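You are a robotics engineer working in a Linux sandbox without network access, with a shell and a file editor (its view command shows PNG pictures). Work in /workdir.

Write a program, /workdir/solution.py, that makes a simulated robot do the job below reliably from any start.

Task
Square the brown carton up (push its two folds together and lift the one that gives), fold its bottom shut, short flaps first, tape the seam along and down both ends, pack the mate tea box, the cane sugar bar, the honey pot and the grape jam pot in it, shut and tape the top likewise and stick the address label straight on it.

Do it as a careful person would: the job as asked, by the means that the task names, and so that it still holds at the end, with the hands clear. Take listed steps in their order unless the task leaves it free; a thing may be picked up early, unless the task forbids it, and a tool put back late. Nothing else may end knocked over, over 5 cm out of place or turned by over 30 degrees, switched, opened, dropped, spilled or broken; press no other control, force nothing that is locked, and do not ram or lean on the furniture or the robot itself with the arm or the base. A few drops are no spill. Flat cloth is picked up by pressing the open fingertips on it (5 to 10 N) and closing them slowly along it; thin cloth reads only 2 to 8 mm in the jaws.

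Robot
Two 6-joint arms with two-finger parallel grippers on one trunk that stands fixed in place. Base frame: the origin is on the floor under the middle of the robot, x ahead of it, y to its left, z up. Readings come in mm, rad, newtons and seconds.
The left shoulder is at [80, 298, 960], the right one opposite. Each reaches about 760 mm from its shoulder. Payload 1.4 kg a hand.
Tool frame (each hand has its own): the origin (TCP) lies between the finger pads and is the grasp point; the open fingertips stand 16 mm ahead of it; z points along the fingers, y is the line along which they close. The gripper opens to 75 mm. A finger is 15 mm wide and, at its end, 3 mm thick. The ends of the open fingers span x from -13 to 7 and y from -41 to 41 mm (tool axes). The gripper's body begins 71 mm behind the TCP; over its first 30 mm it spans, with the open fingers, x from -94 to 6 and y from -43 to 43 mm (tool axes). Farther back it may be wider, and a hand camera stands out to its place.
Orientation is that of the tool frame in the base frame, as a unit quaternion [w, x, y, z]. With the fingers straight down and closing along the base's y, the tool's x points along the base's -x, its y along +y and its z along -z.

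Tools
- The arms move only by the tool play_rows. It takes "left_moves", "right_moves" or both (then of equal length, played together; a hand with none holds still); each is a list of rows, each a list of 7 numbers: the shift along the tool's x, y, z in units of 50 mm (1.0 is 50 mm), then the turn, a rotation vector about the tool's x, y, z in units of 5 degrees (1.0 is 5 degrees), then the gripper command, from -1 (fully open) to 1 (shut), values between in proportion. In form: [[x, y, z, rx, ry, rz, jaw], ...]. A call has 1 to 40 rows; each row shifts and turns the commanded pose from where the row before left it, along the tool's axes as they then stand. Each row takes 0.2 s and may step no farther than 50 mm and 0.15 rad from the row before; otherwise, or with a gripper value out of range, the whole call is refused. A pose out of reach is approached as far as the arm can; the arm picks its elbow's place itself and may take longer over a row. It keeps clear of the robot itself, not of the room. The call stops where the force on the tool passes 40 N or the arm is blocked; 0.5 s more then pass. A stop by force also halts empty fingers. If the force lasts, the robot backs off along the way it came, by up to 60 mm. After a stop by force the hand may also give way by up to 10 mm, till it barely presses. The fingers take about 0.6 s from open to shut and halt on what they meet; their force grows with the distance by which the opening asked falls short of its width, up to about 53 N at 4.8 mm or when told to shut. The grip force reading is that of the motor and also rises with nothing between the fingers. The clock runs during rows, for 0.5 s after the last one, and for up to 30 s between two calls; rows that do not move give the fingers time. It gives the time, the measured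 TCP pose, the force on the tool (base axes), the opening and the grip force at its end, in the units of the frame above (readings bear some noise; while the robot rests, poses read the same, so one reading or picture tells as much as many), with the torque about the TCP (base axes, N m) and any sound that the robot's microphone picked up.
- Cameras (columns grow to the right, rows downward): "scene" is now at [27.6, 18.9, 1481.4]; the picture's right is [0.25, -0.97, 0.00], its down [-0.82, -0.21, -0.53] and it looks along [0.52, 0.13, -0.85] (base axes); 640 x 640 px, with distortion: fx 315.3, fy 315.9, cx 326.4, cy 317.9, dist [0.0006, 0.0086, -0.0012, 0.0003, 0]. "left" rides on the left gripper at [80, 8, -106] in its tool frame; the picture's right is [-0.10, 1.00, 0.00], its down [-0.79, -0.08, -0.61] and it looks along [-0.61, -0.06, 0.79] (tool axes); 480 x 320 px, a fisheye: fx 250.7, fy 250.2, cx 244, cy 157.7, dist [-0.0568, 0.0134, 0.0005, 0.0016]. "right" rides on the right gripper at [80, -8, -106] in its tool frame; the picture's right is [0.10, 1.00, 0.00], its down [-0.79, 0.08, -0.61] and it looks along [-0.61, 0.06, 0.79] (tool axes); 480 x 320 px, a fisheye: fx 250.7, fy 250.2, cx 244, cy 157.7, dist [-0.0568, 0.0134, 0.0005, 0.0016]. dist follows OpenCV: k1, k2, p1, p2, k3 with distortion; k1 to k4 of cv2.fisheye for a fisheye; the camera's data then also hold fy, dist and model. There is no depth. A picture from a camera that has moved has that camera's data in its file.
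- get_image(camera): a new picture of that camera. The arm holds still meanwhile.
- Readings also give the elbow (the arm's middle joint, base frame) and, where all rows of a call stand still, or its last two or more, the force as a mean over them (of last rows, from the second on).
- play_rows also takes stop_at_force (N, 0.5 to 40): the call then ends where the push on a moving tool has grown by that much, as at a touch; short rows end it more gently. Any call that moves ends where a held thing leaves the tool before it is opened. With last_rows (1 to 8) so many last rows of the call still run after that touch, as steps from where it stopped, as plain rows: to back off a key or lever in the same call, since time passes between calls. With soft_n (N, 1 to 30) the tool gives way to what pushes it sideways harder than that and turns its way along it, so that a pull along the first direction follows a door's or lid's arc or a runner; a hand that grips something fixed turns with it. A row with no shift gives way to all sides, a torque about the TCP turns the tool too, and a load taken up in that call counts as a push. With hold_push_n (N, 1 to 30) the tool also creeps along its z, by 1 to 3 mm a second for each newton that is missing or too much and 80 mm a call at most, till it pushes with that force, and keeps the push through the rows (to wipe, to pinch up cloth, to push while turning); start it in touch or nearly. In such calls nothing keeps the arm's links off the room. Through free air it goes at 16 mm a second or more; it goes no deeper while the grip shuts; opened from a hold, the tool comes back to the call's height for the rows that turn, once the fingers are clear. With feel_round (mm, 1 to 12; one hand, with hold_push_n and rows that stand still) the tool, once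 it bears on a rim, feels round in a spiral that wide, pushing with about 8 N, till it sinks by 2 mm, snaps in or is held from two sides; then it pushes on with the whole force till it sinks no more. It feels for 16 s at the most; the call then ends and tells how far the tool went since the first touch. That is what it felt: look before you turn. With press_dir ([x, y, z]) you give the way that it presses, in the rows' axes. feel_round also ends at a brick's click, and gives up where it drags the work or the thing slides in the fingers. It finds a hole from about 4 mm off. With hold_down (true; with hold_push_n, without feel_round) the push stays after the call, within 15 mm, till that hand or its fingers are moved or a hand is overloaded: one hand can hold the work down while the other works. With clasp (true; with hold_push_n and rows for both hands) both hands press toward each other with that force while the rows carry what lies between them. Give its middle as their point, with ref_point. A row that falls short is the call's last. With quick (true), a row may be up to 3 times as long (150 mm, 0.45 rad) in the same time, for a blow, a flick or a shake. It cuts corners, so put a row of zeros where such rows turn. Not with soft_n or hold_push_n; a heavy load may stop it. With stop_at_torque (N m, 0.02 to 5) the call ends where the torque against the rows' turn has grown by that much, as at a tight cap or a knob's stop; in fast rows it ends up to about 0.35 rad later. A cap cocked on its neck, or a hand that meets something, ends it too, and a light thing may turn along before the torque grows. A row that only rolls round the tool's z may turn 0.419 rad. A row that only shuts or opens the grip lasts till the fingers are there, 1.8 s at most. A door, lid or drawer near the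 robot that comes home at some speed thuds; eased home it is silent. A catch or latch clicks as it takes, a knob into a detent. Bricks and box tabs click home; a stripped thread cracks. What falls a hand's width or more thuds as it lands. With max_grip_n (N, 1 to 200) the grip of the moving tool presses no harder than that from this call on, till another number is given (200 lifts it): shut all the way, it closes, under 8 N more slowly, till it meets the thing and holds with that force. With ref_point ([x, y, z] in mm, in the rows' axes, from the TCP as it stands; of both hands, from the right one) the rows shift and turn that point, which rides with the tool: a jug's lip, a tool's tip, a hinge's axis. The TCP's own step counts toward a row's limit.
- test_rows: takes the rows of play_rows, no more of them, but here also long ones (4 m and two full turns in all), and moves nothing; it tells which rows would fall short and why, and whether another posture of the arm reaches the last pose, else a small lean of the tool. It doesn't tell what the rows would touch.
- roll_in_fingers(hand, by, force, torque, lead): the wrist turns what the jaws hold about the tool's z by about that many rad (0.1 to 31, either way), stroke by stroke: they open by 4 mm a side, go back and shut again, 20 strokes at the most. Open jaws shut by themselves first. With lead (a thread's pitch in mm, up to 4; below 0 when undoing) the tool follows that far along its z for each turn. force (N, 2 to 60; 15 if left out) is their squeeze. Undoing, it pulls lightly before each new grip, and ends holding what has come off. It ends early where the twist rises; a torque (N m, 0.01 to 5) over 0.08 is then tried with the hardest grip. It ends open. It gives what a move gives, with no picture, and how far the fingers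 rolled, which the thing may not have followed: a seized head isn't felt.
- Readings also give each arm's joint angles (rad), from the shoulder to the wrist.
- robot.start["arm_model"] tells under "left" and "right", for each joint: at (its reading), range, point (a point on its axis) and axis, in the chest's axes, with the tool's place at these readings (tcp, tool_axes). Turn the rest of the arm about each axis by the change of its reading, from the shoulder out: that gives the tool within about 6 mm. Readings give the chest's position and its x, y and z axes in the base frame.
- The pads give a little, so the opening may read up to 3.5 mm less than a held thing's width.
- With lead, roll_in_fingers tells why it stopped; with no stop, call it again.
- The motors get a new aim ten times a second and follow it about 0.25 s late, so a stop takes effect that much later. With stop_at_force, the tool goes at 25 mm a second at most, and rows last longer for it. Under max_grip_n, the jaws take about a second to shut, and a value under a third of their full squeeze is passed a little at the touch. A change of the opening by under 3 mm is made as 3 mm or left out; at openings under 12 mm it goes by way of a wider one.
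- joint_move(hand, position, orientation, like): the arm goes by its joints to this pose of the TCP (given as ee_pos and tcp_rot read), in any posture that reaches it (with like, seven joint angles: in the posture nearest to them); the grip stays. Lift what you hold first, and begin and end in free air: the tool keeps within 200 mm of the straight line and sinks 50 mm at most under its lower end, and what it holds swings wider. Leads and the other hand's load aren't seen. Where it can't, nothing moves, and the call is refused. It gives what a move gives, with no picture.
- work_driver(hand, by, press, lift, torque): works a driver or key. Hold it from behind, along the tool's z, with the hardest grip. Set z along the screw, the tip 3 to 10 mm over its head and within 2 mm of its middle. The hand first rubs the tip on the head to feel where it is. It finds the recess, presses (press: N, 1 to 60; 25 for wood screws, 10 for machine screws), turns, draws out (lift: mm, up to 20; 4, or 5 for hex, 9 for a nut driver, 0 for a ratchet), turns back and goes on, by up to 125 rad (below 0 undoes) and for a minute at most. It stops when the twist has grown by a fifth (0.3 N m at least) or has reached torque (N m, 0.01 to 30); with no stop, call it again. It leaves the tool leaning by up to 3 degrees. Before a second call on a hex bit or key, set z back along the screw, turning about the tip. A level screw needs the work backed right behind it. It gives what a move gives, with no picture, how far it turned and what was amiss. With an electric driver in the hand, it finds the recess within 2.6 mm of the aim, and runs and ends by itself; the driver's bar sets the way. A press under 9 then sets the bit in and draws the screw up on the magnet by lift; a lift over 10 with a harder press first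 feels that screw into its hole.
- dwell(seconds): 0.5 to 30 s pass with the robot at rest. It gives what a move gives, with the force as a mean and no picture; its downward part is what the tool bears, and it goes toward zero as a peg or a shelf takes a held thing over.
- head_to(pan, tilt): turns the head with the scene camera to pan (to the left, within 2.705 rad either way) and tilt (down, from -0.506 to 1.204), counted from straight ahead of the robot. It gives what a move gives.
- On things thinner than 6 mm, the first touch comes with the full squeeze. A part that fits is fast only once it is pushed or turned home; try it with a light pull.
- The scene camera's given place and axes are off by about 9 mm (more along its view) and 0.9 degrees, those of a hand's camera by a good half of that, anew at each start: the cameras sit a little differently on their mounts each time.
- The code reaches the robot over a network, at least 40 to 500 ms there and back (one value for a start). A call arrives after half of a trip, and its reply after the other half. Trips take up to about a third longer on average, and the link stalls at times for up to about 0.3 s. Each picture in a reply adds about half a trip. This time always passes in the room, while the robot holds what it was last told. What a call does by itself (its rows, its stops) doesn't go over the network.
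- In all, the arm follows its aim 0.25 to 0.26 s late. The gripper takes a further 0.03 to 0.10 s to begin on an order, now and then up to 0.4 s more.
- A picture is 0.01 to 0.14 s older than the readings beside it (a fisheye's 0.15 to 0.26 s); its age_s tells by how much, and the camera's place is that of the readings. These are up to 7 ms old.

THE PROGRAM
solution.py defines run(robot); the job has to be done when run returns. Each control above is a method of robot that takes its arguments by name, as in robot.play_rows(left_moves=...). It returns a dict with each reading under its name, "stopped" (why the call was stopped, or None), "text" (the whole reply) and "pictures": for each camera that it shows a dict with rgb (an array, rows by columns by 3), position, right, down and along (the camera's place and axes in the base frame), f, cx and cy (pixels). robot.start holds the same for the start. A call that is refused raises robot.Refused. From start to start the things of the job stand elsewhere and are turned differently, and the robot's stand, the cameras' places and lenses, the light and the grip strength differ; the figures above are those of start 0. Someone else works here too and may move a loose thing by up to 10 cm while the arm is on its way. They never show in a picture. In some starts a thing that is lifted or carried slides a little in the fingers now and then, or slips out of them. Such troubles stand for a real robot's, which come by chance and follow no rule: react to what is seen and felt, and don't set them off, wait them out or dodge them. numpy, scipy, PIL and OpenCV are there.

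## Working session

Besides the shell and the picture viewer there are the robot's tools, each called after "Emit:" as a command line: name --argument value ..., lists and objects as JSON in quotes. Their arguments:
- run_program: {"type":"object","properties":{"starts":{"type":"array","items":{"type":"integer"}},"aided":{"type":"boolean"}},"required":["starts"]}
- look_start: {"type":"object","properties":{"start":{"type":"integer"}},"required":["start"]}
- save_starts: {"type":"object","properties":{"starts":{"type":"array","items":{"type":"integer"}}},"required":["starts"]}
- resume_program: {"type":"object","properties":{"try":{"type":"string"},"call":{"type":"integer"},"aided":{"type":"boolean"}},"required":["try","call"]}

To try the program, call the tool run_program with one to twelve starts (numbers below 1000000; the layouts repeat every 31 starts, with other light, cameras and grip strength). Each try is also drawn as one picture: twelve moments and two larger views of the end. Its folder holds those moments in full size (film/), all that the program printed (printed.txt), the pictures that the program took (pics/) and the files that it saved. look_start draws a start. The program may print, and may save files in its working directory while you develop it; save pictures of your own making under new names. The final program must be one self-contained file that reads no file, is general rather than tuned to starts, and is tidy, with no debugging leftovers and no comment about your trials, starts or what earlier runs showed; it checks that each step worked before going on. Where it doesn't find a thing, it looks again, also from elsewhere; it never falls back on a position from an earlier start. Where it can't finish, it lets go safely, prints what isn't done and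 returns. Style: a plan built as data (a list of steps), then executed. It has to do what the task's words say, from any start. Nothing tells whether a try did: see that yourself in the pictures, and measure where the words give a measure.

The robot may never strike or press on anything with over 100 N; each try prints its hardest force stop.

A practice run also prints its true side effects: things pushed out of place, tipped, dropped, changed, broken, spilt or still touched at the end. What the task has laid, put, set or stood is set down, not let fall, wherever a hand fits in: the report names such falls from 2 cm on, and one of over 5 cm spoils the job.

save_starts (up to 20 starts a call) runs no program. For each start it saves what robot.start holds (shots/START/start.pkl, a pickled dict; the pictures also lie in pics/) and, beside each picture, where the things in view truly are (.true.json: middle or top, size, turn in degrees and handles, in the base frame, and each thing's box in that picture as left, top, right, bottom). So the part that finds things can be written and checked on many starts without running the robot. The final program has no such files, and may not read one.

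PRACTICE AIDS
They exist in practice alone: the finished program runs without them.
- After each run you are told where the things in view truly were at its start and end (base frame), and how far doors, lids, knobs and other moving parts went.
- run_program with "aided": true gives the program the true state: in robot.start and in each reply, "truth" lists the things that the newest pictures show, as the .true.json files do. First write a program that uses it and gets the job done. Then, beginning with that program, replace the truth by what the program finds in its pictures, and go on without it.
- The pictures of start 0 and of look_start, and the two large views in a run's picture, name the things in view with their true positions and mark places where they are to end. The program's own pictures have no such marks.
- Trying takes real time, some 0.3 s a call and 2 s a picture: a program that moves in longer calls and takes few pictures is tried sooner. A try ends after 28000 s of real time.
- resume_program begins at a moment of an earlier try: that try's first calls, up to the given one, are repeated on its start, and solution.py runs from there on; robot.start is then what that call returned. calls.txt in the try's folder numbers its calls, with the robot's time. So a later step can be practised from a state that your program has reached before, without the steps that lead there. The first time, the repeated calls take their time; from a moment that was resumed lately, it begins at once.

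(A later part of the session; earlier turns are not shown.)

```bash
cd /workdir; cat src/30_motion.py src/40_things.py
```

```text
# ---------------------------------------------------------------- motion


class Trouble(Exception):
    """A step did not work."""


class Arms:
    """Moves the two arms along paths of true joint angles, and keeps the aims that the motors were last given."""

    def __init__(self, robot):
        self.robot, self.reply = robot, robot.start
        self.aim = {hand: self.read(hand) for hand in HANDS}
        self.asked = {hand: min(self.opening(hand), FULL_OPENING) for hand in HANDS}
        self.load = {hand: None for hand in HANDS}
        self.adrift = {hand: False for hand in HANDS}
        self.heard = ""

    def call(self, name, **arguments):
        try:
            reply = getattr(self.robot, name)(**arguments)
        except self.robot.Refused as refusal:
            raise Trouble(f"the robot refused a move ({refusal})") from None
        if "left_ee_pos" in reply:
            self.reply = reply
        self.heard += reply.get("heard", "")
        return reply

    def sounds(self):
        """What was heard since this was last asked."""
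        heard, self.heard = self.heard, ""
        return heard

    def read(self, hand):
        w, x, y, z = self.reply[hand + "_tcp_rot"]
        axes = Rotation.from_quat([x, y, z, w]).as_matrix()
        return inverse(hand, self.reply[hand + "_ee_pos"] + SHIFT[hand], axes, at=0)[0]

    def pose(self, hand):
        return forward(hand, self.joints(hand))

    def tip(self, hand, at=TIP):
        point, axes = self.pose(hand)
        return point + axes @ at

    def opening(self, hand):
        return self.reply[hand + "_gripper_width"]

    def joints(self, hand):
        return self.read(hand) + misreading(hand, self.read(hand))

    def aimed(self, hand):
        return self.aim[hand] + misreading(hand, self.aim[hand])

    def balls(self, hand, q=None):
        q = self.joints(hand) if q is None else q
        return Balls(*body(hand, q, self.opening(hand), self.extra(hand)))

    def extra(self, hand):
        return self.load[hand] and self.load[hand].balls

    def bearing_load(self, hand, q):
        load = self.load[hand]
        return q if load is None else loaded(hand, q, Z * load.weight, load.centre)

    def play(self, paths, pace=30):
        """Plays joint paths of equal length, at most `pace` mm a row."""
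        paths = {hand: np.vstack([self.aim[hand]] + [within_reach(hand, self.bearing_load(hand, q)) - misreading(hand, q)
                                                     for q in np.atleast_2d(path)]) for hand, path in paths.items()}
        counts = np.max([rows_needed(hand, path, pace) for hand, path in paths.items()], axis=0)
        aims = {hand: np.vstack([np.linspace(a, b, n + 1)[1:] for a, b, n in zip(path, path[1:], counts)])
                for hand, path in paths.items()}
        for first in range(0, counts.sum(), 40):
            self.send({hand: aims[hand][first:first + 40] for hand in aims})

    def send(self, aims, **options):
        before = dict(self.aim)
        try:
            reply = self.call("play_rows", **{hand + "_moves": self.rows(hand, aims[hand]) for hand in aims}, **options)
        except Trouble:
            self.aim = before
            raise
        short = any(hand + " hand out of reach, approached as far as the arm can" in reply for hand in aims)
        if reply["stopped"] or short:
            for hand in aims:
                self.aim[hand], self.adrift[hand] = self.read(hand), True
            raise Trouble(reply["stopped"] or "a pose was out of reach")

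    def anchor(self, hand):
        """After a stop the robot's aim is uncertain; a joint move in free air sets it anew."""
        self.aim[hand], self.adrift[hand] = self.read(hand), False
        self.call("joint_move", hand=hand, position=list(self.reply[hand + "_ee_pos"]),
                  orientation=list(self.reply[hand + "_tcp_rot"]), like=list(self.reply[hand + "_joint angles"]))

    def rows(self, hand, aims):
        rows = []
        for aim in aims:
            (last_point, last_axes), (point, axes) = forward(hand, self.aim[hand]), forward(hand, aim)
            rows.append([*(last_axes.T @ (point - last_point) / 50).tolist(),
                         *(to_rotvec(last_axes.T @ axes) / (5 * DEG)).tolist(),
                         float(1 - 2 * self.asked[hand] / FULL_OPENING)])
            self.aim[hand] = aim
        return rows

    def grip(self, opening, *hands, **options):
        self.asked.update(dict.fromkeys(hands, opening))
        self.send({hand: [self.aim[hand]] * 4 for hand in hands}, **options)

    def settle(self, goals, within=1.5, at=TIP):
        """Friction leaves a soft arm off its aim; this aims beyond until the point `at` is where the postures put it."""
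        for _ in range(4):
            ways = {hand: place_of(hand, q, at) - self.tip(hand, at) for hand, q in goals.items()}
            if max(map(norm, ways.values())) < within:
                break
            self.play({hand: self.unloaded(hand, self.aimed(hand)) + np.clip(q - self.joints(hand), -0.04, 0.04) * 0.8
                       for hand, q in goals.items()}, 8)

    def unloaded(self, hand, q):
        return 2 * q - self.bearing_load(hand, q)

    def relax(self, *hands):
        self.play({hand: self.joints(hand) for hand in hands}, pace=12)

    def shift(self, ways, pace=15):
        """Moves the fingertips of each hand straight from where they are."""
        parts = np.linspace(0, 1, int(max(map(norm, ways.values())) / 20) + 2)[1:]
        self.play({hand: [backed(hand, self.joints(hand), by * part) for part in parts] for hand, by in ways.items()}, pace)

    def travel(self, hand, goal, obstacles, opening=None, pace=45, trailing=None):
        """Takes one arm through free air to a posture, round the obstacles and the other arm."""
        if opening is not None:
            self.asked[hand] = opening
        if self.adrift[hand]:
            self.anchor(hand)
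        obstacles = obstacles + [self.balls(OTHER[hand])]
        widest, extra = max(self.asked[hand], self.opening(hand)), self.extra(hand) if trailing is None else trailing
        self.play({hand: route(hand, self.joints(hand), goal, widest, obstacles, extra)}, pace)

    def is_parked(self, hand):
        return np.abs(self.joints(hand) - parked(hand)).max() < 0.12

    def park(self, hand, obstacles):
        if not self.is_parked(hand):
            self.travel(hand, parked(hand), obstacles)

    def begin(self, starts, obstacles, opening=None):
        """Brings the hands to these postures; an arm that is in the way, or has no posture, is parked first."""
        def room(hand):
            return clearance(hand, starts[hand], FULL_OPENING, [self.balls(OTHER[hand])], self.extra(hand))

        hands = sorted(starts, key=room, reverse=True)
        if len(hands) == 1 or room(hands[0]) < 30:
            self.park(OTHER[hands[0]], obstacles)
        for hand in hands:
            self.travel(hand, starts[hand], obstacles, opening)


def rows_needed(hand, path, pace):
    points, axes = forward(hand, np.linspace(path[:-1], path[1:], 9))
    shift = 8 * norm(np.diff(points, axis=0)).max(0)
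    turn = 8 * norm(np.diff(axes, axis=0).reshape(8, -1, 9)).max(0) / np.sqrt(2)
    sweep = np.abs(np.diff(path, axis=0)).max(1)
    return np.ceil(np.maximum(shift / pace, np.maximum(turn, sweep) / min(0.12, pace * 0.004)) + 1e-6).astype(int)


def parked(hand):
    return inverse(hand, vec(260, 440 * SIDE[hand], 1030), pointing(35 * SIDE[hand], 15))[0]


def route(hand, start, goal, opening, obstacles, extra):
    """The cheapest chain of straight joint moves; the links between candidates are checked only when needed."""
    nodes = [start, goal]
    for end in (start, goal):
        point, axes = forward(hand, end)
        inward = unit((arm_base(hand) - point) * vec(1, 1, 0))
        for away in (Z, -axes[:, 2], unit(Z + inward), unit(Z - axes[:, 2])):
            for far in (60, 130, 220):
                nodes.append(within_reach(hand, inverse(hand, point + away * far, axes, at=0)[0]))
    random = np.random.default_rng(0)
    between = start + (goal - start) * random.uniform(0, 1, (60, 1))
    nodes += list(within_reach(hand, between + random.normal(vec(0, -0.5, 0, 0, 0, 0), 0.4, (60, 6))))
    nodes = np.array(nodes)
    gaps = clearance(hand, nodes, opening, obstacles, extra)
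    usable = gaps > 15
    usable[:2] = True
    nodes, ends = nodes[usable], gaps[:2]
    length = norm((nodes[:, None] - nodes[None]) * vec(450, 450, 350, 200, 200, 120))
    cost, known = length + 30, np.eye(len(nodes), dtype=bool)
    for _ in range(300):
        before = dijkstra(cost, indices=0, return_predecessors=True)[1]
        chain = [1]
        while chain[0]:
            chain.insert(0, before[chain[0]])
        fresh = [(a, b) for a, b in zip(chain, chain[1:]) if not known[a, b]]
        if not fresh:
            break
        for a, b in fresh:
            q = np.linspace(nodes[a], nodes[b], int(length[a, b] / 16) + 3)
            wanted = np.full(len(q), 30.0)
            for end, gap in zip((start, goal), ends):
                wanted = np.minimum(wanted, gap - 1 + 0.15 * norm(forward(hand, q)[0] - forward(hand, end)[0]))
            lack = np.maximum(0, wanted - clearance(hand, q, opening, obstacles, extra))
            cost[a, b] = cost[b, a] = length[a, b] + 30 + lack.max() ** 2 * 4 + lack.sum() * 3
            known[a, b] = known[b, a] = True
    return nodes[chain[1:]]


# ---------------------------------------------------------------- the things of the job

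TABLE = 740.0
LENGTH, WIDTH, HEIGHT, FLAP, CARD = 224.0, 154.0, 101.0, 75.0, 4.0
GYRATION = 130.0
GOODS = {"tea": (95, 52, 42), "sugar": (80, 48, 36), "honey": (52, 52, 46), "jam": (52, 52, 46)}
POTS = ("honey", "jam")


def solids(name, pose):
    """The obstacles that a thing makes at this x, y and yaw."""
    axes = rot_z(pose[2])

    def at(x, y, z):
        return vec(*pose[:2], TABLE) + axes @ vec(x, y, z)

    if name in POTS:
        return [Can(at(0, 0, 23), 26, 46)]
    if name in GOODS:
        return [Box(at(0, 0, GOODS[name][2] / 2), GOODS[name], axes)]
    return {"label": [Box(at(26, 0, 37), (118, 120, 75), axes), Box(at(0, 0, 74), (114, 76, 2), axes)],
            "gun": [Can(at(0, 0, 29), 53, 58), Box(at(-121, -32, 24), (122, 24, 48), axes),
                    Box(at(-60, -30, 29), (50, 50, 58), axes), Box(at(85, -32, 28), (100, 28, 56), axes @ rot_z(-38))],
            "leaflet": [Box(at(92, 0, 120), (50, 430, 330), axes @ rot_y(30))]}[name]


class Bench(list):
    """The obstacles that these things make on a table with this near edge and these sides."""

    def __init__(self, poses, near, right, left):
        super().__init__(solid for name, pose in poses.items() for solid in solids(name, pose))
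        self.near, self.right, self.left = near, right, left

    def crowding(self, carton, roomy, inset=0):
        """How poor a place is for the carton, whose middle has to be `inset` from the table's edge."""
        return strain(90, carton.room(self), roomy) + 30 * (carton.centre[0] < self.near + inset)


class Carton:
    """The carton: its middle, its axes (x along the long walls, z through the ends) and its corner angle.

    Flap angles count from open (0) to shut (90), for the ends +z and -z and the walls +x, -x, +y and -y."""

    def __init__(self, centre, axes, upper=(0, 0, 0, 0), lower=(0, 0, 0, 0), corner=90):
        self.centre, self.axes, self.corner = np.asarray(centre, float), axes, corner
        self.upper, self.lower = list(upper), list(lower)

    def but(self, **changes):
        return Carton(**{**vars(self), **changes})

    def folded(self, angles):
        """The same carton with the upper flaps of this dict at their angles."""
        return self.but(upper=[angles.get(index, angle) for index, angle in enumerate(self.upper)])

    def shut(self, angle=90):
        return self.but(upper=[angle] * 4)

    def half_round(self, axis):
        """The same carton, described in axes that are turned half round their x (0) or z (2)."""
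        if axis == 2:
            order = (1, 0, 3, 2)
            return Carton(self.centre, self.axes @ rot_z(180), *[[end[k] for k in order] for end in (self.upper, self.lower)], self.corner)
        order = (0, 1, 3, 2)
        return Carton(self.centre, self.axes @ rot_x(180), *[[end[k] for k in order] for end in (self.lower, self.upper)], 180 - self.corner)

    def facing(self):
        """The same carton, described so that its wall 3 is the nearer long one."""
        return self.half_round(2) if self.axes[:, 0] @ heading(-45) < 0 else self

    def is_taped(self):
        """Whether its lower end is shut."""
        return max(self.lower) > 80

    def seam_gap(self):
        return WIDTH - FLAP * np.sin(vec(*self.upper[2:]) * DEG).sum()

    def place(self, x=0.0, y=0.0, z=0.0):
        return self.centre + np.stack(np.broadcast_arrays(x, y, z), -1) @ self.axes.T

    def wall(self, index):
        """Middle, outward normal and width of a wall."""
        sign, across = (1, -1)[index % 2], self.axes @ heading(self.corner)
        if index < 2:
            return self.centre + sign * self.axes[:, 0] * LENGTH / 2, sign * np.cross(across, self.axes[:, 2]), WIDTH
        return self.centre + sign * across * WIDTH / 2, sign * self.axes[:, 1], LENGTH

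    def flap(self, index, angle, end=1):
        """Middle of the hinge, direction from it to the free edge and outward normal of a flap."""
        middle, normal, _ = self.wall(index)
        up, cos, sin = self.axes[:, 2] * end, np.cos(angle * DEG), np.sin(angle * DEG)
        return middle + up * (HEIGHT / 2 - CARD * (index < 2)), up * cos - normal * sin, normal * cos + up * sin

    def boxes(self, work=(), skip=(), by=TIPS):
        """The panels as obstacles. Walls are numbered 0 to 3, upper flaps 4 to 7 and lower flaps 8 to 11."""
        parts = []
        for index in range(4):
            middle, normal, width = self.wall(index)
            parts.append((middle, normal, self.axes[:, 2], width + CARD, HEIGHT))
        for end, angles in ((1, self.upper), (-1, self.lower)):
            for index, angle in enumerate(angles):
                hinge, along, normal = self.flap(index, angle, end)
                parts.append((hinge + along * FLAP / 2, normal, along, self.wall(index)[2] - 6, FLAP))
        return [Box(middle, (CARD, width, length), np.column_stack([normal, np.cross(along, normal), along]),
                    by * (k in work)) for k, (middle, normal, along, width, length) in enumerate(parts) if k not in skip]

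    def outline(self):
        """Points along the edges of all panels."""
        along = np.linspace(-1, 1, 7)
        rim = np.array([(0, a, b) for a in along for b in (-1, 1)] + [(0, a, 0) for a in (-1, 0, 1)])
        return np.vstack([box.centre + rim * box.half @ box.axes.T for box in self.boxes()])

    def room(self, things):
        points = self.outline()
        return min(thing.distance(points).min() for thing in things)

    def rested(self, above=0.0):
        return self.but(centre=self.centre + Z * (TABLE + CARD / 2 + above - self.outline()[:, 2].min()))


def lying(front, yaw, corner):
    """The carton on the long wall whose middle is at `front`. Its end +z is the bottom."""
    axes = rot_z(yaw) @ rot_x(90)
    return Carton(vec(*front[:2], TABLE + CARD / 2) + axes @ heading(corner) * WIDTH / 2, axes, corner=corner)


def standing(x, y, yaw, **state):
    return Carton(vec(x, y, 0), rot_z(yaw), **state).rested()


def nudged(flat, spot, inward):
    """The states of the flat carton after each 20 mm that a fingertip pushes its edge at this spot."""
    states = [flat]
    for _ in range(6):
        now = states[-1]
        push = now.axes @ inward
        lever = np.cross(now.axes @ spot, push)[2] / GYRATION
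        step = 20 / (1 + lever ** 2)
        states.append(now.but(centre=now.centre + push * step, axes=rot_z(lever * step / GYRATION / DEG) @ now.axes))
    return states


def pitched(tube, angle):
    """The lying tube with its bottom end lifted by this angle."""
    hinge, along, _ = tube.flap(3, 0, -1)
    edge, turn = hinge + along * FLAP, from_rotvec(np.cross(tube.axes[:, 2], Z) * angle * DEG)
    return tube.but(centre=edge + turn @ (tube.centre - edge), axes=turn @ tube.axes)


def carried(first, last, above=15.0):
    """The states of the carton as it is lifted, turned and set down again."""
    turn = to_rotvec(last.axes @ first.axes.T)
    steps = int(max(norm(turn) / (18 * DEG), norm(last.centre - first.centre) / 60, 1)) + 2
    return [first] + [first.but(centre=first.centre + (last.centre - first.centre) * part,
                                axes=from_rotvec(turn * part) @ first.axes).rested(above)
                      for part in np.linspace(0, 1, steps)] + [last]


def crosswise(carton):
    """The level direction across the carton's long walls that points to the left."""
    return carton.axes[:, 1] * np.sign(carton.axes[1, 1])


def tumbled(first, goal, spot, hanging):
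    """The states of the carton as it is lifted at a spot till it hangs at this angle, and rolled down on its next side."""
    feet = np.array([point for point in goal.outline() if point[2] < TABLE + 8])
    edge, falling, rising = feet[(feet @ np.cross(crosswise(goal), Z)).argmin()], [], []
    for angle in np.linspace(hanging, 90, int((90 - hanging) / 12) + 2):
        back = from_rotvec(crosswise(goal) * (angle - 90) * DEG)
        falling.append(goal.but(centre=edge + back @ (goal.centre - edge), axes=back @ goal.axes))
    swing = bearing(crosswise(goal)) - bearing(crosswise(first))
    for part in np.linspace(0, 1, 7):
        axes = rot_z(swing * part) @ from_rotvec(crosswise(first) * hanging * part * DEG) @ first.axes
        place = first.place(*spot) + (falling[0].place(*spot) - first.place(*spot)) * part
        rising.append(first.but(centre=place - axes @ spot, axes=axes).rested(min(14, 30 * part)))
    return rising + falling
```

```bash
cd /workdir; cat src/70_job.py src/80_plan.py dev/harness.py dev/lib.py
```

```text
# ---------------------------------------------------------------- keeping track of things

TABLE_SPOTS = np.column_stack(grid((420, 620), (-450, -150, 150, 450)))


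class Job:
    """The robot, and what it knows of the things on the table."""

    def __init__(self, arms, eyes):
        self.arms, self.eyes = arms, eyes
        self.poses, self.table, self.carton, self.guesses = {}, None, None, []
        self.gun_home = self.gun_ready = self.label_on = None
        self.packed, self.attempt = [], 0

    def around(self, *skip):
        skip += tuple(load.name for load in self.arms.load.values() if load)
        return Bench({name: pose for name, pose in self.poses.items() if name not in skip}, *self.table)

    def everything(self, *skip):
        return FLOOR + self.around(*skip) + self.carton.boxes() if self.carton else UNKNOWN_ROOM

    def park(self):
        for hand in sorted(HANDS, key=lambda hand: -self.arms.tip(hand)[2]):
            self.arms.park(hand, self.everything())

    def expect(self, *states):
        """Notes how the carton should stand after the next move, and how else it may."""
        self.guesses = [*states, self.carton]

    def look_at_carton(self):
        self.carton = (self.guesses or [self.carton])[0]
        self.park()
        self.carton, self.guesses = self.eyes.carton(self.guesses or [self.carton]), []
        return self.carton

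    def views(self, near):
        """Pictures of the table: from the head, and then from above its parts, beginning at `near`."""
        self.park()
        yield self.eyes.look()
        for spot in sorted([near, *TABLE_SPOTS], key=lambda spot: norm(spot - near)):
            cost, path = easiest(vantage_path(hand, self.eyes.mounts[hand], spot, self.everything())
                                 for hand in HANDS if not self.arms.load[hand])
            if cost < 10:
                self.arms.begin({path.hand: path.q[0]}, self.everything(), FULL_OPENING)
                yield self.eyes.look(path.hand)

    def locate(self, name):
        for view in self.views(self.poses.get(name, vec(500, 0))[:2]):
            sights = find_things(view, [name], self.carton, self.poses)
            if sights:
                self.poses |= sights
                return sights[name]
        raise Trouble(f"the {name} is nowhere to be seen")

    def confirm(self, name, hand, within):
        """Finds a thing's pose more exactly from the hand that is about to take it."""
        pose, shown = LOOKS[name].confirm(self.eyes.look(hand), self.poses[name])
        if shown < 0.4 or norm(pose[:2] - self.poses[name][:2]) > within:
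            raise Trouble(f"the {name} is not where it was")
        self.poses[name] = pose


def survey(job):
    """Calibrates the arms and cameras on the things that lie about, and finds them all."""
    arms, eyes = job.arms, job.eyes

    def take_stock(view):
        sights = find_things(view, LOOKS)
        if "flat" not in sights:
            raise Trouble("the flat carton is not to be seen")
        x, y, yaw = sights["flat"] = right_way_round(view, sights["flat"])
        job.poses = {name: pose for name, pose in sights.items() if name != "flat"} | {"leaflet": find_leaflet(view)}
        job.table, job.carton = find_table(view), lying(vec(x, y, 0) - heading(yaw) * WIDTH / 2, yaw, 2)
        return sights

    job.park()
    arms.call("head_to", pan=HEAD_PANS[job.attempt % len(HEAD_PANS)], tilt=HEAD_TILT)
    views = [eyes.raw("scene")]
    sights = take_stock(views[0])
    for hand in HANDS:
        for posture in SURVEY_POSTURES[hand]:
            arms.travel(hand, vec(*posture) * DEG, job.everything())
            views.append(eyes.raw(hand))
        arms.park(hand, job.everything())
    if eyes.calibrate(views, {name: sights[name] for name in LANDMARKS if name in sights}) < 0.3:
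        raise Trouble("the cameras do not agree on where things are")
    for name in sorted(LOOKS.keys() - take_stock(eyes.look()).keys()):
        job.locate(name)
# ---------------------------------------------------------------- the plan
# Each stage is a list of steps. After a trouble the hands are freed, and the stage is gone through anew.

SHUTTING = [bring_within_reach, fold_short_flaps, fold_long_flaps]
TAPING = [turn_for_taping, ready_gun, tape_seam]
PLAN = [("find the things", [survey]),
        ("lay the tape gun ready", [turn_gun]),
        ("make room for the work", [clear_away]),
        ("square the carton up", [shift_flat, square_up, stand_bottom_up, true_up]),
        ("fold the bottom shut", SHUTTING),
        ("tape the bottom", TAPING + [note_bottom_taped]),
        ("turn the carton over", [put_gun_aside, upend, set_on_bottom]),
        *[("pack the " + name, [bring_within_reach, partial(pack, name=name)]) for name in GOODS],
        ("fold the top shut", SHUTTING),
        ("tape the top", TAPING),
        ("put the tape gun back", [put_gun_aside, put_gun_back]),
        ("stick the label on", [stick_label, smooth_label])]
ATTEMPTS = 5


def draw_off(job, hand):
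    """Takes a hand off whatever it was at; it keeps hold of a load."""
    arms, load = job.arms, job.arms.load[hand]
    if load and not load.is_held(arms.opening(hand)):
        job.poses[load.name], arms.load[hand] = vec(*arms.tip(hand)[:2], 0), None
    if arms.is_parked(hand):
        return
    arms.relax(hand)
    if arms.load[hand]:
        arms.shift({hand: Z * np.clip(TABLE + 300 - arms.tip(hand, load.centre)[2], 0, 200)})
    else:
        opening = arms.opening(hand)
        arms.grip(min(opening + 30 * (opening > 1), FULL_OPENING), hand, max_grip_n=200)
        arms.shift({hand: Z * 35 - arms.pose(hand)[1][:, 2] * 50})


def free_hands(job):
    """Takes the hands off their work, puts back what they hold and parks them."""
    arms = job.arms
    for hand in sorted(HANDS, key=lambda hand: not arms.load[hand]):
        draw_off(job, hand)
    for hand, load in list(arms.load.items()):
        if isinstance(load, GunGrip):
            lay_gun(job, job.gun_home if job.gun_ready is None else job.gun_ready)
        elif load:
            set_down(job, hand, load.way_back)
    job.park()


def take_stock_again(job):
    if job.carton and job.label_on is None:
        job.look_at_carton()
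        job.poses |= find_things(job.eyes.look(), job.poses, job.carton, job.poses)


def succeeds(job, steps, what):
    try:
        for step in steps:
            step(job)
    except Trouble as trouble:
        print(f"Trouble in trying to {what}: {trouble}.")
        return False
    return True


def run(robot):
    arms = Arms(robot)
    job = Job(arms, Eyes(arms))
    for number, (what, steps) in enumerate(PLAN):
        for job.attempt in range(ATTEMPTS):
            if succeeds(job, [free_hands, take_stock_again] * bool(job.attempt) + steps, what):
                break
        else:
            succeeds(job, [free_hands], "free the hands")
            print("Not done:", "; ".join(what for what, _ in PLAN[number:]) + ".")
            return
    print("The carton is packed, taped and labelled.")


# ---- dev harness (not in the final program)
import pickle, sys, time, traceback, base64
np.set_printoptions(precision=1,suppress=True,linewidth=170)
OUT=open('out.txt','w')
def log(*a): print(*a,file=OUT,flush=True)
FRICTION = vec(0.5, 0.8, 0.8, 0.1, 0.08, 0.08)
def _push(self, hand, at=TIP):
    q = self.joints(hand)
    torque = STIFFNESS * (self.aimed(hand) - self.bearing_load(hand, q))
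    lever = jacobian(hand, q, self.tip(hand, at))[:3].T
    return np.linalg.lstsq(lever / FRICTION[:, None], torque / FRICTION, rcond=None)[0]
Arms.push=_push
class Spy:
    def __init__(s,robot):
        s.r=robot; s.Refused=robot.Refused; s.start=robot.start; s.T={}; s.n=0; s.calls=[]; s.arms=None; s.snap=None; s.note(robot.start)
        if 'RESUME' in globals(): s.n=RESUME['n']; s.T=RESUME['T']; s.start=dict(RESUME['reply'])
    def note(s,r):
        for t in r.get('truth',[]):
            o=s.T.get(t['name'])
            if o and 'carton' not in t['name'] and 'gun' not in t['name'] and 'centre' in t and t['centre'][2]<790 and np.linalg.norm(np.subtract(t['centre'],o['centre']))>7: log('#%d MOVED'%s.n,t['name'],np.round(o['centre']),'->',np.round(t['centre']),t.get('tilt'),'since',o['n'])
        for t in r.get('truth',[]): s.T[t['name'].replace('brown carton ','')]=dict(t,n=s.n)
    def __getattr__(s,name):
        def f(**kw):
            r=getattr(s.r,name)(**kw); s.n+=1; s.note(r); a=s.arms
            last=r if 'left_ee_pos' in r else a.reply
            s.calls.append(dict(n=s.n,name=name,kw=kw if name!='play_rows' else list(kw),T=dict(s.T),pictures=r.get('pictures'),truth=r.get('truth'),aim=dict(a.aim),asked=dict(a.asked),
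                reply={k:v for k,v in last.items() if k not in('text','pictures','truth')},snap=s.snap and s.snap(),where=[f.name for f in traceback.extract_stack()[-7:-1]]))
            if r.get('stopped'): log('#%d STOP'%s.n,r['stopped'][:200])
            if 'thud' in r.get('heard',''): log('#%d HEARD'%s.n,r['heard'])
            for k in r:
                if 'out of reach' in k: log('#%d SHORT'%s.n,k[:5],r[k][:120])
            return r
        return f
    def save(s): pickle.dump(dict(start=s.r.start,log=s.calls),open('log.pkl','wb'))
def pic(c): return SPY.arms.call('get_image',camera=c)['pictures'][c]
def true_carton(T=None):
    """z axis: toward the bottom flaps, or up when it stands; from the newest truth of any parts"""
    T=T or SPY.T; fl={k:v for k,v in T.items() if k.endswith('flap')}; new=max(v.get('n',0) for v in fl.values())
    from scipy.optimize import least_squares
    idx={'right':0,'left':1,'back':2,'front':3}
    th=max([(T[k].get('n',0),abs(180*(k[0]=='b')-T[k]['now'])) for k in ('right wall','left wall','back wall') if k in T])[1]
    def build(p):
        ang=lambda e:[T.get('%s %s flap'%(n,e),{'now':0})['now'] for n in idx]
        return Carton(p[:3],from_rotvec(p[3:]),ang('bottom'),ang('top'),th)
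    def res(p):
        c=build(p); r=[]
        for k,v in T.items():
            w=k.split(); wt=1 if v.get('n',0)>=new else 1e-3
            if k=='brown carton': r+=list((c.wall(3)[0]-v['centre'])*wt)
            elif w[-1]=='wall': r+=list((c.wall(idx[w[0]])[0]-v['centre'])*wt)
            elif w[-1]=='flap':
                h,d,n=c.flap(idx[w[0]],v['now'],1 if w[1]=='bottom' else -1); r+=list((h-v['pivot'])*wt)+list((h+d*37.5-v['centre'])*wt)
        return np.array(r)
    s=min((least_squares(res,np.r_[450,0,830,to_rotvec(rot_z(y)@r)]) for y in (-80,10,100,190) for r in (rot_x(0),rot_x(90),rot_x(170),rot_y(90),rot_y(-90))),key=lambda s:s.cost)
    c=build(s.x)
    if c.axes[2,2]<-.7: c=Carton(c.centre,c.axes*vec(1,-1,-1),[c.lower[i] for i in (0,1,3,2)],[c.upper[i] for i in (0,1,3,2)],180-th)
    return c
def cs(c): return 'C%s yaw %.0f up %s corner %.0f U%s L%s'%(c.centre.round().astype(int),bearing(c.axes[:,0]) if abs(c.axes[2,0])<.7 else bearing(c.axes[:,1])-90,(c.axes[:,2]*57.3).round().astype(int),c.corner,np.round(c.upper).astype(int),np.round(c.lower).astype(int))
def like(c,e):
    if e is None: return c
    o=[c,c.half_round(0)]
    if max(c.upper+c.lower)>80 and max(e.upper+e.lower)>80 and min(max(e.upper),max(e.lower))<30: o=[k for k in o if (max(k.lower)>80)==(max(e.lower)>80)] or o
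    return max(o+[k.half_round(2) for k in o],key=lambda k:(k.axes*e.axes).sum())
def tru(T):
    return {k:vec(*(T[n]['centre']+rot_z(T[n]['yaw'])@vec(28,9.5,0)*(k=='gun'))[:2],T[n]['yaw']+90*(k=='label')) for k,n in TN.items() if n in T}
def perr(k,p,t): d=p-t; d[2]=wrap(d[2],{'gun':360,'label':360,'honey':.01,'jam':.01}.get(k,180)); return d
def cerr(c):
    if not SPY.T: return ''
    t=like(true_carton(),c); return 'ERR %s %.0f %.0f %s'%((c.centre-t.centre).round().astype(int),wrap(bearing(c.axes[:,0])-bearing(t.axes[:,0])),c.corner-t.corner,np.round(vec(*c.upper)-t.upper).astype(int))
def freeze(v):
    if isinstance(v,dict): return {k:freeze(x) for k,x in v.items()}
    if isinstance(v,(list,tuple)): return [freeze(x) for x in v]
    if type(v).__name__ in globals() and hasattr(v,'__dict__'): return {'__c':type(v).__name__,**freeze(vars(v))}
    return v
def thaw(v):
    if isinstance(v,list): return [thaw(x) for x in v]
        d={k:thaw(x) for k,x in v.items() if k!='__c'}
        if '__c' not in v: return d
        o=object.__new__(globals()[v['__c']]); o.__dict__.update(d); return o
    return v
TN={'tea':'mate tea box','sugar':'cane sugar bar','honey':'honey pot','jam':'grape jam pot','label':'address label','gun':'red tape gun'}
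def I(v): return str(np.round(v).astype(int)).replace('[ ','[')
def hands_rel(c):
    a=SPY.arms; return ' '.join('%s%s F%s w%.0f'%(h[0],I((a.tip(h)-c.centre)@c.axes),I(a.push(h)@c.axes),a.opening(h)) for h in HANDS if not a.is_parked(h))
def rel(say=''):
    pic('scene'); c=like(true_carton(),JOB.carton); log('#%d'%SPY.n,say,cs(c),hands_rel(c))
_fit=fit_carton; FITS=[]
def fit_carton(view,e):
    r=_fit(view,e); SPY.calls[-1].setdefault('expected',[]).append(freeze(e)); FITS.append('%.0f/%.2f'%r[:2]); return r
_carton=Eyes.carton
def _c(self,g):
    FITS.clear()
    try: c=_carton(self,g)
    except Trouble: log('#%d'%SPY.n,'LOOK FAILED',*FITS,SPY.T and cs(true_carton())); raise
    log('#%d'%SPY.n,'LOOK',*FITS,cs(c),cerr(c),hands_rel(c)); return c
Eyes.carton=_c
_cal=Eyes.calibrate
def _k(self,*a): t=_cal(self,*a); log('calibrated %.2f'%t); return t
Eyes.calibrate=_k
def _wrap_look(kind):
    f=getattr(Look,kind)
    def g(self,view,*a):
        pose,shown=f(self,view,*a); name=([k for k,v in LOOKS.items() if v is self]+['stuck'])[0]; t=tru(SPY.T); tn='label' if name=='stuck' else name
        log('#%d'%SPY.n,kind,name,view.camera,I(pose),'%.2f'%shown,I(perr(tn,pose,t[tn])) if tn in t else ''); return pose,shown
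    setattr(Look,kind,g)
_wrap_look('find'); _wrap_look('confirm')
_fg=fit_grip
def fit_grip(view,p,A,grip):
    g,s=_fg(view,p,A,grip); log('#%d'%SPY.n,'GRIP %.2f'%s,(g.tip-grip.tip).round(1),(to_rotvec(g.axes@grip.axes.T)/DEG).round(1)); return g,s
_to=Roller.to
def _t(self,x,z,pitch,push=vec(0,0,0)):
    a=self.arms; n=SPY.n
    try: _to(self,x,z,pitch,push)
    finally:
        at=a.load['right'].at; log('#%d'%SPY.n,'roll',I([x,z,pitch]),I((a.tip('right',at)-self.carton.centre)@self.carton.axes),I(a.push('right',at)@self.carton.axes),a.reply.get('heard',''),'lag%.0f'%norm(place_of('left',a.aimed('left'))-a.tip('left')) if self.hold else '')
Roller.to=_t
_pack=pack
def pack(job,name):
    new=name not in job.packed; _pack(job,name)
    if new and SPY.T:
        t=SPY.T[TN[name]]; c=like(true_carton(),job.carton); log('packed',name,I((t['centre']-c.centre)@c.axes),round(wrap(t['yaw']-bearing(c.axes[:,0]),180)),t.get('tilt'),t['n'])
for _,st in PLAN:
    for k,s_ in enumerate(st):
        if isinstance(s_,partial): st[k]=partial(pack,**s_.keywords)
def snap():
    return base64.b64encode(pickle.dumps({k:freeze(v) for k,v in vars(JOB).items() if k not in('arms','eyes')}|{'_load':freeze(JOB.arms.load),'_cal':(dict(OFFSET),JOB.eyes.errors,JOB.eyes.mounts)})).decode()
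def succeeds(job,steps,what):
    try:
        for step in steps:
            t,n=time.process_time(),SPY.n; step(job)
            if SPY.n>n: SPY.calls[-1]['snap']=snap(); log('== #%d'%SPY.n,getattr(step,'__name__','pack'),'done t=%d cpu %d'%(SPY.arms.reply['time_s'],time.process_time()-t))
    except Exception as e:
        log('#%d'%SPY.n,'TROUBLE' if isinstance(e,Trouble) else 'CRASH',what+':',e,[(f.name,f.lineno) for f in traceback.extract_tb(sys.exc_info()[2])][-4:]); print('Trouble',what,e); SPY.save()
        return False
    return True
def stages(first=0,last=99,attempts=ATTEMPTS,skip=0):
    """runs PLAN[first:last]; skip = steps left out of the first stage at its first attempt"""
    job=JOB
    for number,(what,steps) in list(enumerate(PLAN))[first:last]:
        for job.attempt in range(attempts):
            if succeeds(job,[free_hands,take_stock_again]+steps if job.attempt else steps[skip*(number==first):],what): break
        else:
            succeeds(job,[free_hands],'free the hands'); log('GAVE UP',what); return
    log('FINISHED')
def dev_run(robot,main):
    global SPY,JOB,RESUME
    if 'RESUMES' in globals(): RESUME=min(RESUMES,key=lambda r:abs(r['reply']['time_s']-robot.start['time_s']) if 'time_s' in robot.start else 0)
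    SPY=Spy(robot); a=Arms(SPY); SPY.arms=a; JOB=Job(a,Eyes(a) if 'RESUME' not in globals() else object.__new__(Eyes)); JOB.eyes.arms=a; SPY.snap=snap
    if 'RESUME' in globals():
        a.aim={h:np.array(v) for h,v in RESUME['aim'].items()}; a.asked=RESUME['asked']
        if RESUME['snap']:
            d=thaw(pickle.loads(base64.b64decode(RESUME['snap']))); a.load=d.pop('_load'); off,JOB.eyes.errors,JOB.eyes.mounts=d.pop('_cal'); [set_offset(h,off[h]) for h in HANDS]; vars(JOB).update(d)
    try: main(a)
    except Exception:
        log("CRASH",repr(sys.exc_info()[1]),[(f.name,f.lineno) for f in traceback.extract_tb(sys.exc_info()[2])][-4:]); print('CRASH')
    finally: SPY.save()
def run(robot): dev_run(robot,main)
import glob,pickle,numpy as np
np.set_printoptions(precision=1,suppress=True,linewidth=170)
exec(''.join(open(f).read() for f in sorted(glob.glob('/workdir/src/*.py'))))
def LOG(n): return pickle.load(open(glob.glob('/workdir/runs/%03d_*'%n)[0]+'/log.pkl','rb'))
def Q(r,h): return np.delete(r[h+'_joint angles'],2)
import json,time
def truth(i):
    T={}
    for c in ['scene','left','right']:
        for t in json.load(open(f'/workdir/shots/{i}/pics/000_{c}.true.json'))['things']: T.setdefault(t['name'],t)
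    return T
TN={'tea':'mate tea box','sugar':'cane sugar bar','honey':'honey pot','jam':'grape jam pot','label':'address label','gun':'red tape gun'}
def layout(i):
    """flat carton, poses"""
    T=truth(i); P={k:vec(*(T[n]['centre']+rot_z(T[n]['yaw'])@vec(32,9.5,0)*(k=='gun'))[:2],T[n]['yaw']+90*(k=='label')) for k,n in TN.items() if n in T}
    P.update({k:vec(*v) for k,v in json.load(open('/workdir/dev/extra.json')).get(str(i),{}).items() if k not in P and k!='table'})
    t=T['brown carton inside']; R=rot_z(t['yaw']); return lying(np.array(t['top'])+R@vec(0,44.5,0),t['yaw'],2),P
def around(P,*skip): return [s for k,p in P.items() if k not in skip for s in solids(k,p)]
def POSE(r,h):
    w,x,y,z=r[h+'_tcp_rot']; return np.array(r[h+'_ee_pos'],float),Rotation.from_quat([x,y,z,w]).as_matrix()
def Q(r,h): return inverse(h,*POSE(r,h),at=0)[0]
def RUN(n,s=None): return pickle.load(open(glob.glob('/workdir/runs/%03d_start%s'%(n,'*' if s is None else s))[0]+'/log.pkl','rb'))['log']
def dump(n,s,first,last,hands=HANDS):
    for e in RUN(n,s):
        if first<=e['n']<=last and e['name']!='get_image':
            r=e['reply']; o='#%d t%.0f'%(e['n'],r['time_s'])
            for h in hands:
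                p,R=POSE(r,h); ap,aR=e['aim'][h]
                o+=' | %s tip%s aim%s F%s z%s w%.0f'%(h[0],(p+R@TIP).round().astype(int),(ap+aR@TIP-p-R@TIP).round().astype(int),np.round(r[h+'_ft_force']).astype(int),(R[:,2]*10).round().astype(int),r[h+'_gripper_width'])
            print(o,r.get('heard',''))
import base64
def thaw(v):
    if isinstance(v,list): return [thaw(x) for x in v]
        d={k:thaw(x) for k,x in v.items() if k!='__c'}
        if '__c' not in v: return d
        o=object.__new__(globals()[v['__c']]); o.__dict__.update(d); return o
    return v
def SNAP(e):
    d=thaw(pickle.loads(base64.b64decode(e['snap']))); off=d['_cal'][0]
    for h in HANDS: set_offset(h,off[h])
    return d
def dump(n,s,first,last,hands=HANDS):
    for e in RUN(n,s):
        if first<=e['n']<=last and e['name']!='get_image':
            d=SNAP(e); a=object.__new__(Arms); a.reply=e['reply']; a.aim=e['aim']; a.load=d['_load']; r=a.reply; o='#%d t%.0f'%(e['n'],r['time_s'])
            for h in hands:
                o+=' | %s%s lag%s F%s M%s w%.0f'%(h[0],a.tip(h).round().astype(int),(place_of(h,a.aimed(h))-a.tip(h)).round().astype(int),a.push(h).round().astype(int),np.round(r[h+'_ft_force']).astype(int),r[h+'_gripper_width'])
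            print(o.replace('  ',' ').replace('  ',' ').replace('[ ','['),r.get('heard',''),(r.get('stopped') or '')[:40])
def arms_of(e):
    d=SNAP(e); a=object.__new__(Arms); a.reply=e['reply']; a.aim=e['aim']; a.load=d['_load']; ey=object.__new__(Eyes); ey.arms=a; _,ey.errors,ey.mounts=d['_cal']; return a,ey,d
def view_of(e,cam=None):
    a,ey,d=arms_of(e); cam=cam or list(e['pictures'])[0]; a.call=lambda *x,**k:{'pictures':e['pictures']}; return ey.look(cam),a,d
def table(i):
    n,r,l=json.load(open('/workdir/dev/extra.json'))[str(i)]['table']; P=layout(i)[1]
    if l-r<1270: m=np.clip((l+r)/2,-150,100); r,l=min(r,m-640),max(l,m+640)
    return round((n-12)/50)*50,r,l
def failed(i):
    P,c,t=pickle.load(open(f'/tmp/fail_{i}.pkl','rb')); return P,Carton(**c),t
def cs(c): return 'C%s yaw %.0f'%(c.centre.round().astype(int),bearing(c.axes[:,0]) if abs(c.axes[2,0])<.7 else bearing(crosswise(c))-90)
FRICTION = vec(0.5, 0.8, 0.8, 0.1, 0.08, 0.08)
def _push(self, hand, at=TIP):
    q = self.joints(hand)
    torque = STIFFNESS * (self.aimed(hand) - self.bearing_load(hand, q))
    lever = jacobian(hand, q, self.tip(hand, at))[:3].T
    return np.linalg.lstsq(lever / FRICTION[:, None], torque / FRICTION, rcond=None)[0]
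Arms.push=_push
def I(v): return str(np.round(v).astype(int)).replace('  ',' ').replace('  ',' ').replace('[ ','[')
```

```bash
cd /workdir; for s in 10 12 17 22; do echo "=== $s"; grep -n -A40 "tape_seam done" runs/105_start$s/out.txt | cut -c1-260 | head -32; done
```

```text
=== 10
73:== #237 tape_seam done t=588 cpu 25
74-== #243 put_gun_aside done t=607 cpu 0
75-#263 LOOK 104/0.49 118/0.96 C[670 -59 868] yaw -4 up [  0   0 -57] corner 90 U[  0  -2  -2 -10] L[90 90 90 90] ERR [9 3 6] -176 -1 [ -1  -3  -3 -10] 
76-#263 TROUBLE turn the carton over: the carton fell back [('succeeds', 2620), ('upend', 2076)]
77-#264 LOOK 120/0.96 C[670 -59 868] yaw -4 up [  0   0 -57] corner 90 U[  0  -2  -2 -11] L[90 90 90 90] ERR [10  4  6] -176 -1 [ -1  -3  -3 -11] 
78-#265 find tea scene [492 476 149] 0.80 [1 3 0]
79-#265 find sugar scene [454 308 145] 0.93 [1 2 0]
80-#265 find honey scene [394 -278    0] 0.95 [-5  0  0]
81-#265 find jam scene [448 -419    0] 0.80 [-6  0  0]
82-#265 find label scene [600 284  16] 0.89 [1  2 -1]
83-#265 find gun scene [540 -494   37] 0.38 [-2  7 -3]
84-== #265 take_stock_again done t=654 cpu 5
85-#265 TROUBLE turn the carton over: there is no room or reach to turn the carton over [('succeeds', 2620), ('upend', 2049), ('sound', 1468)]
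86-#266 LOOK 120/0.96 C[670 -59 868] yaw -4 up [  0   0 -57] corner 90 U[  0  -2  -2 -11] L[90 90 90 90] ERR [9 3 6] -176 -1 [ -1  -3  -3 -11] 
87-#267 find tea scene [492 476 149] 0.77 [1 3 0]
88-#267 find sugar scene [454 308 145] 0.94 [1 2 0]
89-#267 find honey scene [393 -278    0] 0.93 [-6  0  0]
90-#267 find jam scene [448 -419    0] 0.79 [-6  0  0]
91-#267 find label scene [600 284  16] 0.89 [1  2 -1]
92-#267 find gun scene [540 -494   37] 0.38 [-2  7 -3]
93-== #267 take_stock_again done t=654 cpu 5
94-#267 TROUBLE turn the carton over: there is no room or reach to turn the carton over [('succeeds', 2620), ('upend', 2049), ('sound', 1468)]
95-#268 LOOK 120/0.96 C[670 -59 868] yaw -4 up [  0   0 -57] corner 90 U[  0  -2  -2 -11] L[90 90 90 90] ERR [9 4 6] -176 -1 [ -1  -3  -3 -11] 
96-#269 find tea scene [492 476 150] 0.78 [1 3 1]
97-#269 find sugar scene [454 308 145] 0.94 [1 2 0]
98-#269 find honey scene [393 -278    0] 0.95 [-6  0  0]
99-#269 find jam scene [448 -419    0] 0.79 [-6  0  0]
100-#269 find label scene [600 284  16] 0.90 [1  2 -1]
101-#269 find gun scene [539 -494   37] 0.39 [-2  8 -3]
102-== #269 take_stock_again done t=654 cpu 4
103-#269 TROUBLE turn the carton over: there is no room or reach to turn the carton over [('succeeds', 2620), ('upend', 2049), ('sound', 1468)]
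104-GAVE UP turn the carton over
=== 12
92:== #287 tape_seam done t=726 cpu 12
93-== #293 put_gun_aside done t=745 cpu 0
94-#313 LOOK 132/0.85 99/0.83 C[433 -32 856] yaw -192 up [-56  12   0] corner 90 U[ 0  0 -1  0] L[90 90 90 90] ERR [-2 -3  3] -161 -1 [ 0  0 -2  1] 
95-== #313 upend done t=795 cpu 6
96-#313 TROUBLE turn the carton over: there is no room or reach to set the carton on its bottom [('succeeds', 2620), ('set_on_bottom', 2081), ('sound', 1468)]
97-#314 LOOK 132/0.84 C[434 -32 856] yaw -192 up [-56  12   0] corner 90 U[ 0  0 -1  0] L[90 90 90 90] ERR [-2 -3  3] -161 -1 [ 0  0 -2  1] 
98-#315 find tea scene [456 374   9] 0.80 [-1 -2 -1]
99-#315 find sugar scene [479 525  66] 0.92 [0 -1  0]
100-#315 find honey scene [382 -329    0] 0.80 [-4 -3  0]
101-#315 find jam scene [479 -327    0] 0.76 [-4 -2  0]
102-#315 find label scene [597 336 -25] 0.94 [0 -1  0]
103-#315 find gun scene [550 -509   42] 0.39 [5 0 3]
104-== #315 take_stock_again done t=795 cpu 2
105-#315 TROUBLE turn the carton over: there is no room or reach to set the carton on its bottom [('succeeds', 2620), ('set_on_bottom', 2081), ('sound', 1468)]
106-#316 LOOK 133/0.84 C[434 -32 856] yaw -192 up [-56  12   0] corner 90 U[ 0  0 -2  0] L[90 90 90 90] ERR [-2 -3  3] -161 -1 [ 0  0 -3  1] 
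107-#317 find tea scene [456 374   9] 0.82 [-1 -2 -1]
108-#317 find sugar scene [479 525  65] 0.91 [0 -1 -1]
109-#317 find honey scene [382 -329    0] 0.81 [-4 -3  0]
110-#317 find jam scene [479 -327    0] 0.76 [-4 -2  0]
111-#317 find label scene [598 336 -25] 0.95 [1 -1  0]
112-#317 find gun scene [550 -507   40] 0.37 [4 2 1]
113-== #317 take_stock_again done t=795 cpu 3
114-#317 TROUBLE turn the carton over: there is no room or reach to set the carton on its bottom [('succeeds', 2620), ('set_on_bottom', 2081), ('sound', 1468)]
115-#318 LOOK 131/0.83 C[434 -32 856] yaw -192 up [-56  12   0] corner 90 U[ 0  0 -2  0] L[90 90 90 90] ERR [-2 -3  3] -161 -1 [ 0  0 -3  1] 
116-#319 find tea scene [456 374   9] 0.80 [-1 -2 -1]
117-#319 find sugar scene [479 525  66] 0.92 [0 -1  0]
118-#319 find honey scene [382 -328    0] 0.81 [-4 -2  0]
119-#319 find jam scene [479 -327    0] 0.76 [-4 -2  0]
120-#319 find label scene [597 336 -25] 0.94 [0 -1  0]
121-#319 find gun scene [550 -507   39] 0.37 [4 2 0]
122-== #319 take_stock_again done t=795 cpu 3
123-#319 TROUBLE turn the carton over: there is no room or reach to set the carton on its bottom [('succeeds', 2620), ('set_on_bottom', 2081), ('sound', 1468)]
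=== 17
111:== #345 tape_seam done t=785 cpu 13
112-== #351 put_gun_aside done t=803 cpu 0
113-#362 TROUBLE turn the carton over: the carton slipped from between the hands [('succeeds', 2620), ('upend', 2073), ('clasp', 2064)]
114-== #370 free_hands done t=848 cpu 0
115-#371 LOOK 261/0.93 206/0.89 C[388  -8 857] yaw -182 up [-57   2   0] corner 90 U[0 0 0 0] L[90 90 90 90] ERR [-1 -2  4] -144 -0 [ 0  0 -1  1] 
116-#372 find tea scene [407 428  20] 0.66 [-1  2 -1]
117-#372 find sugar scene [500 508  79] 0.83 [0  3 -1]
118-#372 find honey scene [484 -327    0] 0.96 [-1 -3  0]
119-#372 find jam scene [578 -326    0] 0.79 [-4 -2  0]
120-#372 find label scene [689 363  22] 0.90 [1 2 0]
121-#372 find gun scene [528 -505   41] 0.44 [5 3 1]
122-== #372 take_stock_again done t=848 cpu 5
123-#372 TROUBLE turn the carton over: there is no room or reach to set the carton on its bottom [('succeeds', 2620), ('set_on_bottom', 2081), ('sound', 1468)]
124-#373 LOOK 261/0.93 C[388  -8 857] yaw -182 up [-57   2   0] corner 90 U[0 0 0 0] L[90 90 90 90] ERR [-1 -2  4] -144 -0 [ 0  0 -1  1] 
125-#374 find tea scene [407 428  21] 0.68 [-1  2  0]
126-#374 find sugar scene [500 508  79] 0.83 [0  3 -1]
127-#374 find honey scene [484 -327    0] 0.95 [-1 -3  0]
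128-#374 find jam scene [578 -326    0] 0.78 [-4 -2  0]
129-#374 find label scene [689 363  22] 0.89 [1 2 0]
130-#374 find gun scene [527 -505   41] 0.43 [5 4 1]
131-== #374 take_stock_again done t=848 cpu 3
132-#374 TROUBLE turn the carton over: there is no room or reach to set the carton on its bottom [('succeeds', 2620), ('set_on_bottom', 2081), ('sound', 1468)]
133-#375 LOOK 261/0.93 C[388  -7 857] yaw -182 up [-57   2   0] corner 90 U[-1  1 -1  0] L[90 90 90 90] ERR [-1 -2  4] -144 -0 [-1  1 -1  1] 
134-#376 find tea scene [407 428  21] 0.66 [-1  2  0]
135-#376 find sugar scene [500 508  79] 0.84 [0  3 -1]
136-#376 find honey scene [484 -327    0] 0.96 [-1 -3  0]
137-#376 find jam scene [578 -326    0] 0.79 [-4 -2  0]
138-#376 find label scene [689 363  22] 0.89 [1 2 0]
139-#376 find gun scene [527 -505   41] 0.43 [5 4 1]
140-== #376 take_stock_again done t=848 cpu 3
141-#376 TROUBLE turn the carton over: there is no room or reach to set the carton on its bottom [('succeeds', 2620), ('set_on_bottom', 2081), ('sound', 1468)]
142-GAVE UP turn the carton over
=== 22
82:== #268 tape_seam done t=644 cpu 11
83-== #274 put_gun_aside done t=660 cpu 0
84-#286 TROUBLE turn the carton over: the carton slipped from between the hands [('succeeds', 2620), ('upend', 2073), ('clasp', 2064)]
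85-== #294 free_hands done t=709 cpu 0
86-#295 LOOK 271/0.94 220/0.91 C[376 -11 856] yaw -194 up [-56  14   0] corner 90 U[0 0 0 0] L[90 90 90 90] ERR [-3  0  3] -52 0 [ 0  0 -1  1] 
87-#296 find tea scene [375 330   5] 0.78 [-3  2  0]
88-#296 find sugar scene [524 344 133] 0.94 [-2  2  0]
89-#296 find honey scene [430 -424    0] 0.95 [-2 -3  0]
90-#296 find jam scene [400 -523    0] 0.77 [-4 -2  0]
91-#296 find label scene [634 205  -2] 0.92 [-2  2  0]
92-#296 find gun scene [543 -500   37] 0.44 [3  5 -3]
93-== #296 take_stock_again done t=709 cpu 5
94-#296 TROUBLE turn the carton over: there is no room or reach to set the carton on its bottom [('succeeds', 2620), ('set_on_bottom', 2081), ('sound', 1468)]
95-#297 LOOK 271/0.94 C[376 -11 856] yaw -194 up [-56  14   0] corner 90 U[0 0 0 0] L[90 90 90 90] ERR [-3  0  3] -52 0 [ 0  0 -1  1] 
96-#298 find tea scene [375 331   5] 0.77 [-3  3  0]
97-#298 find sugar scene [524 345 133] 0.94 [-2  3  0]
98-#298 find honey scene [430 -424    0] 0.95 [-2 -3  0]
99-#298 find jam scene [400 -523    0] 0.80 [-4 -2  0]
100-#298 find label scene [634 205  -2] 0.91 [-2  2  0]
101-#298 find gun scene [543 -500   37] 0.44 [3  5 -3]
102-== #298 take_stock_again done t=709 cpu 2
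103-#298 TROUBLE turn the carton over: there is no room or reach to set the carton on its bottom [('succeeds', 2620), ('set_on_bottom', 2081), ('sound', 1468)]
104-#299 LOOK 273/0.94 C[376 -11 856] yaw -194 up [-56  14   0] corner 90 U[-1  0  0  0] L[90 90 90 90] ERR [-3  0  3] -52 0 [-1  0 -1  1] 
105-#300 find tea scene [375 331   5] 0.80 [-3  3  0]
106-#300 find sugar scene [524 345 133] 0.95 [-2  3  0]
107-#300 find honey scene [430 -424    0] 0.95 [-2 -3  0]
108-#300 find jam scene [400 -523    0] 0.81 [-4 -2  0]
109-#300 find label scene [634 205  -2] 0.92 [-2  2  0]
110-#300 find gun scene [543 -500   37] 0.45 [3  6 -3]
111-== #300 take_stock_again done t=709 cpu 2
112-#300 TROUBLE turn the carton over: there is no room or reach to set the carton on its bottom [('succeeds', 2620), ('set_on_bottom', 2081), ('sound', 1468)]
113-GAVE UP turn the carton over
```

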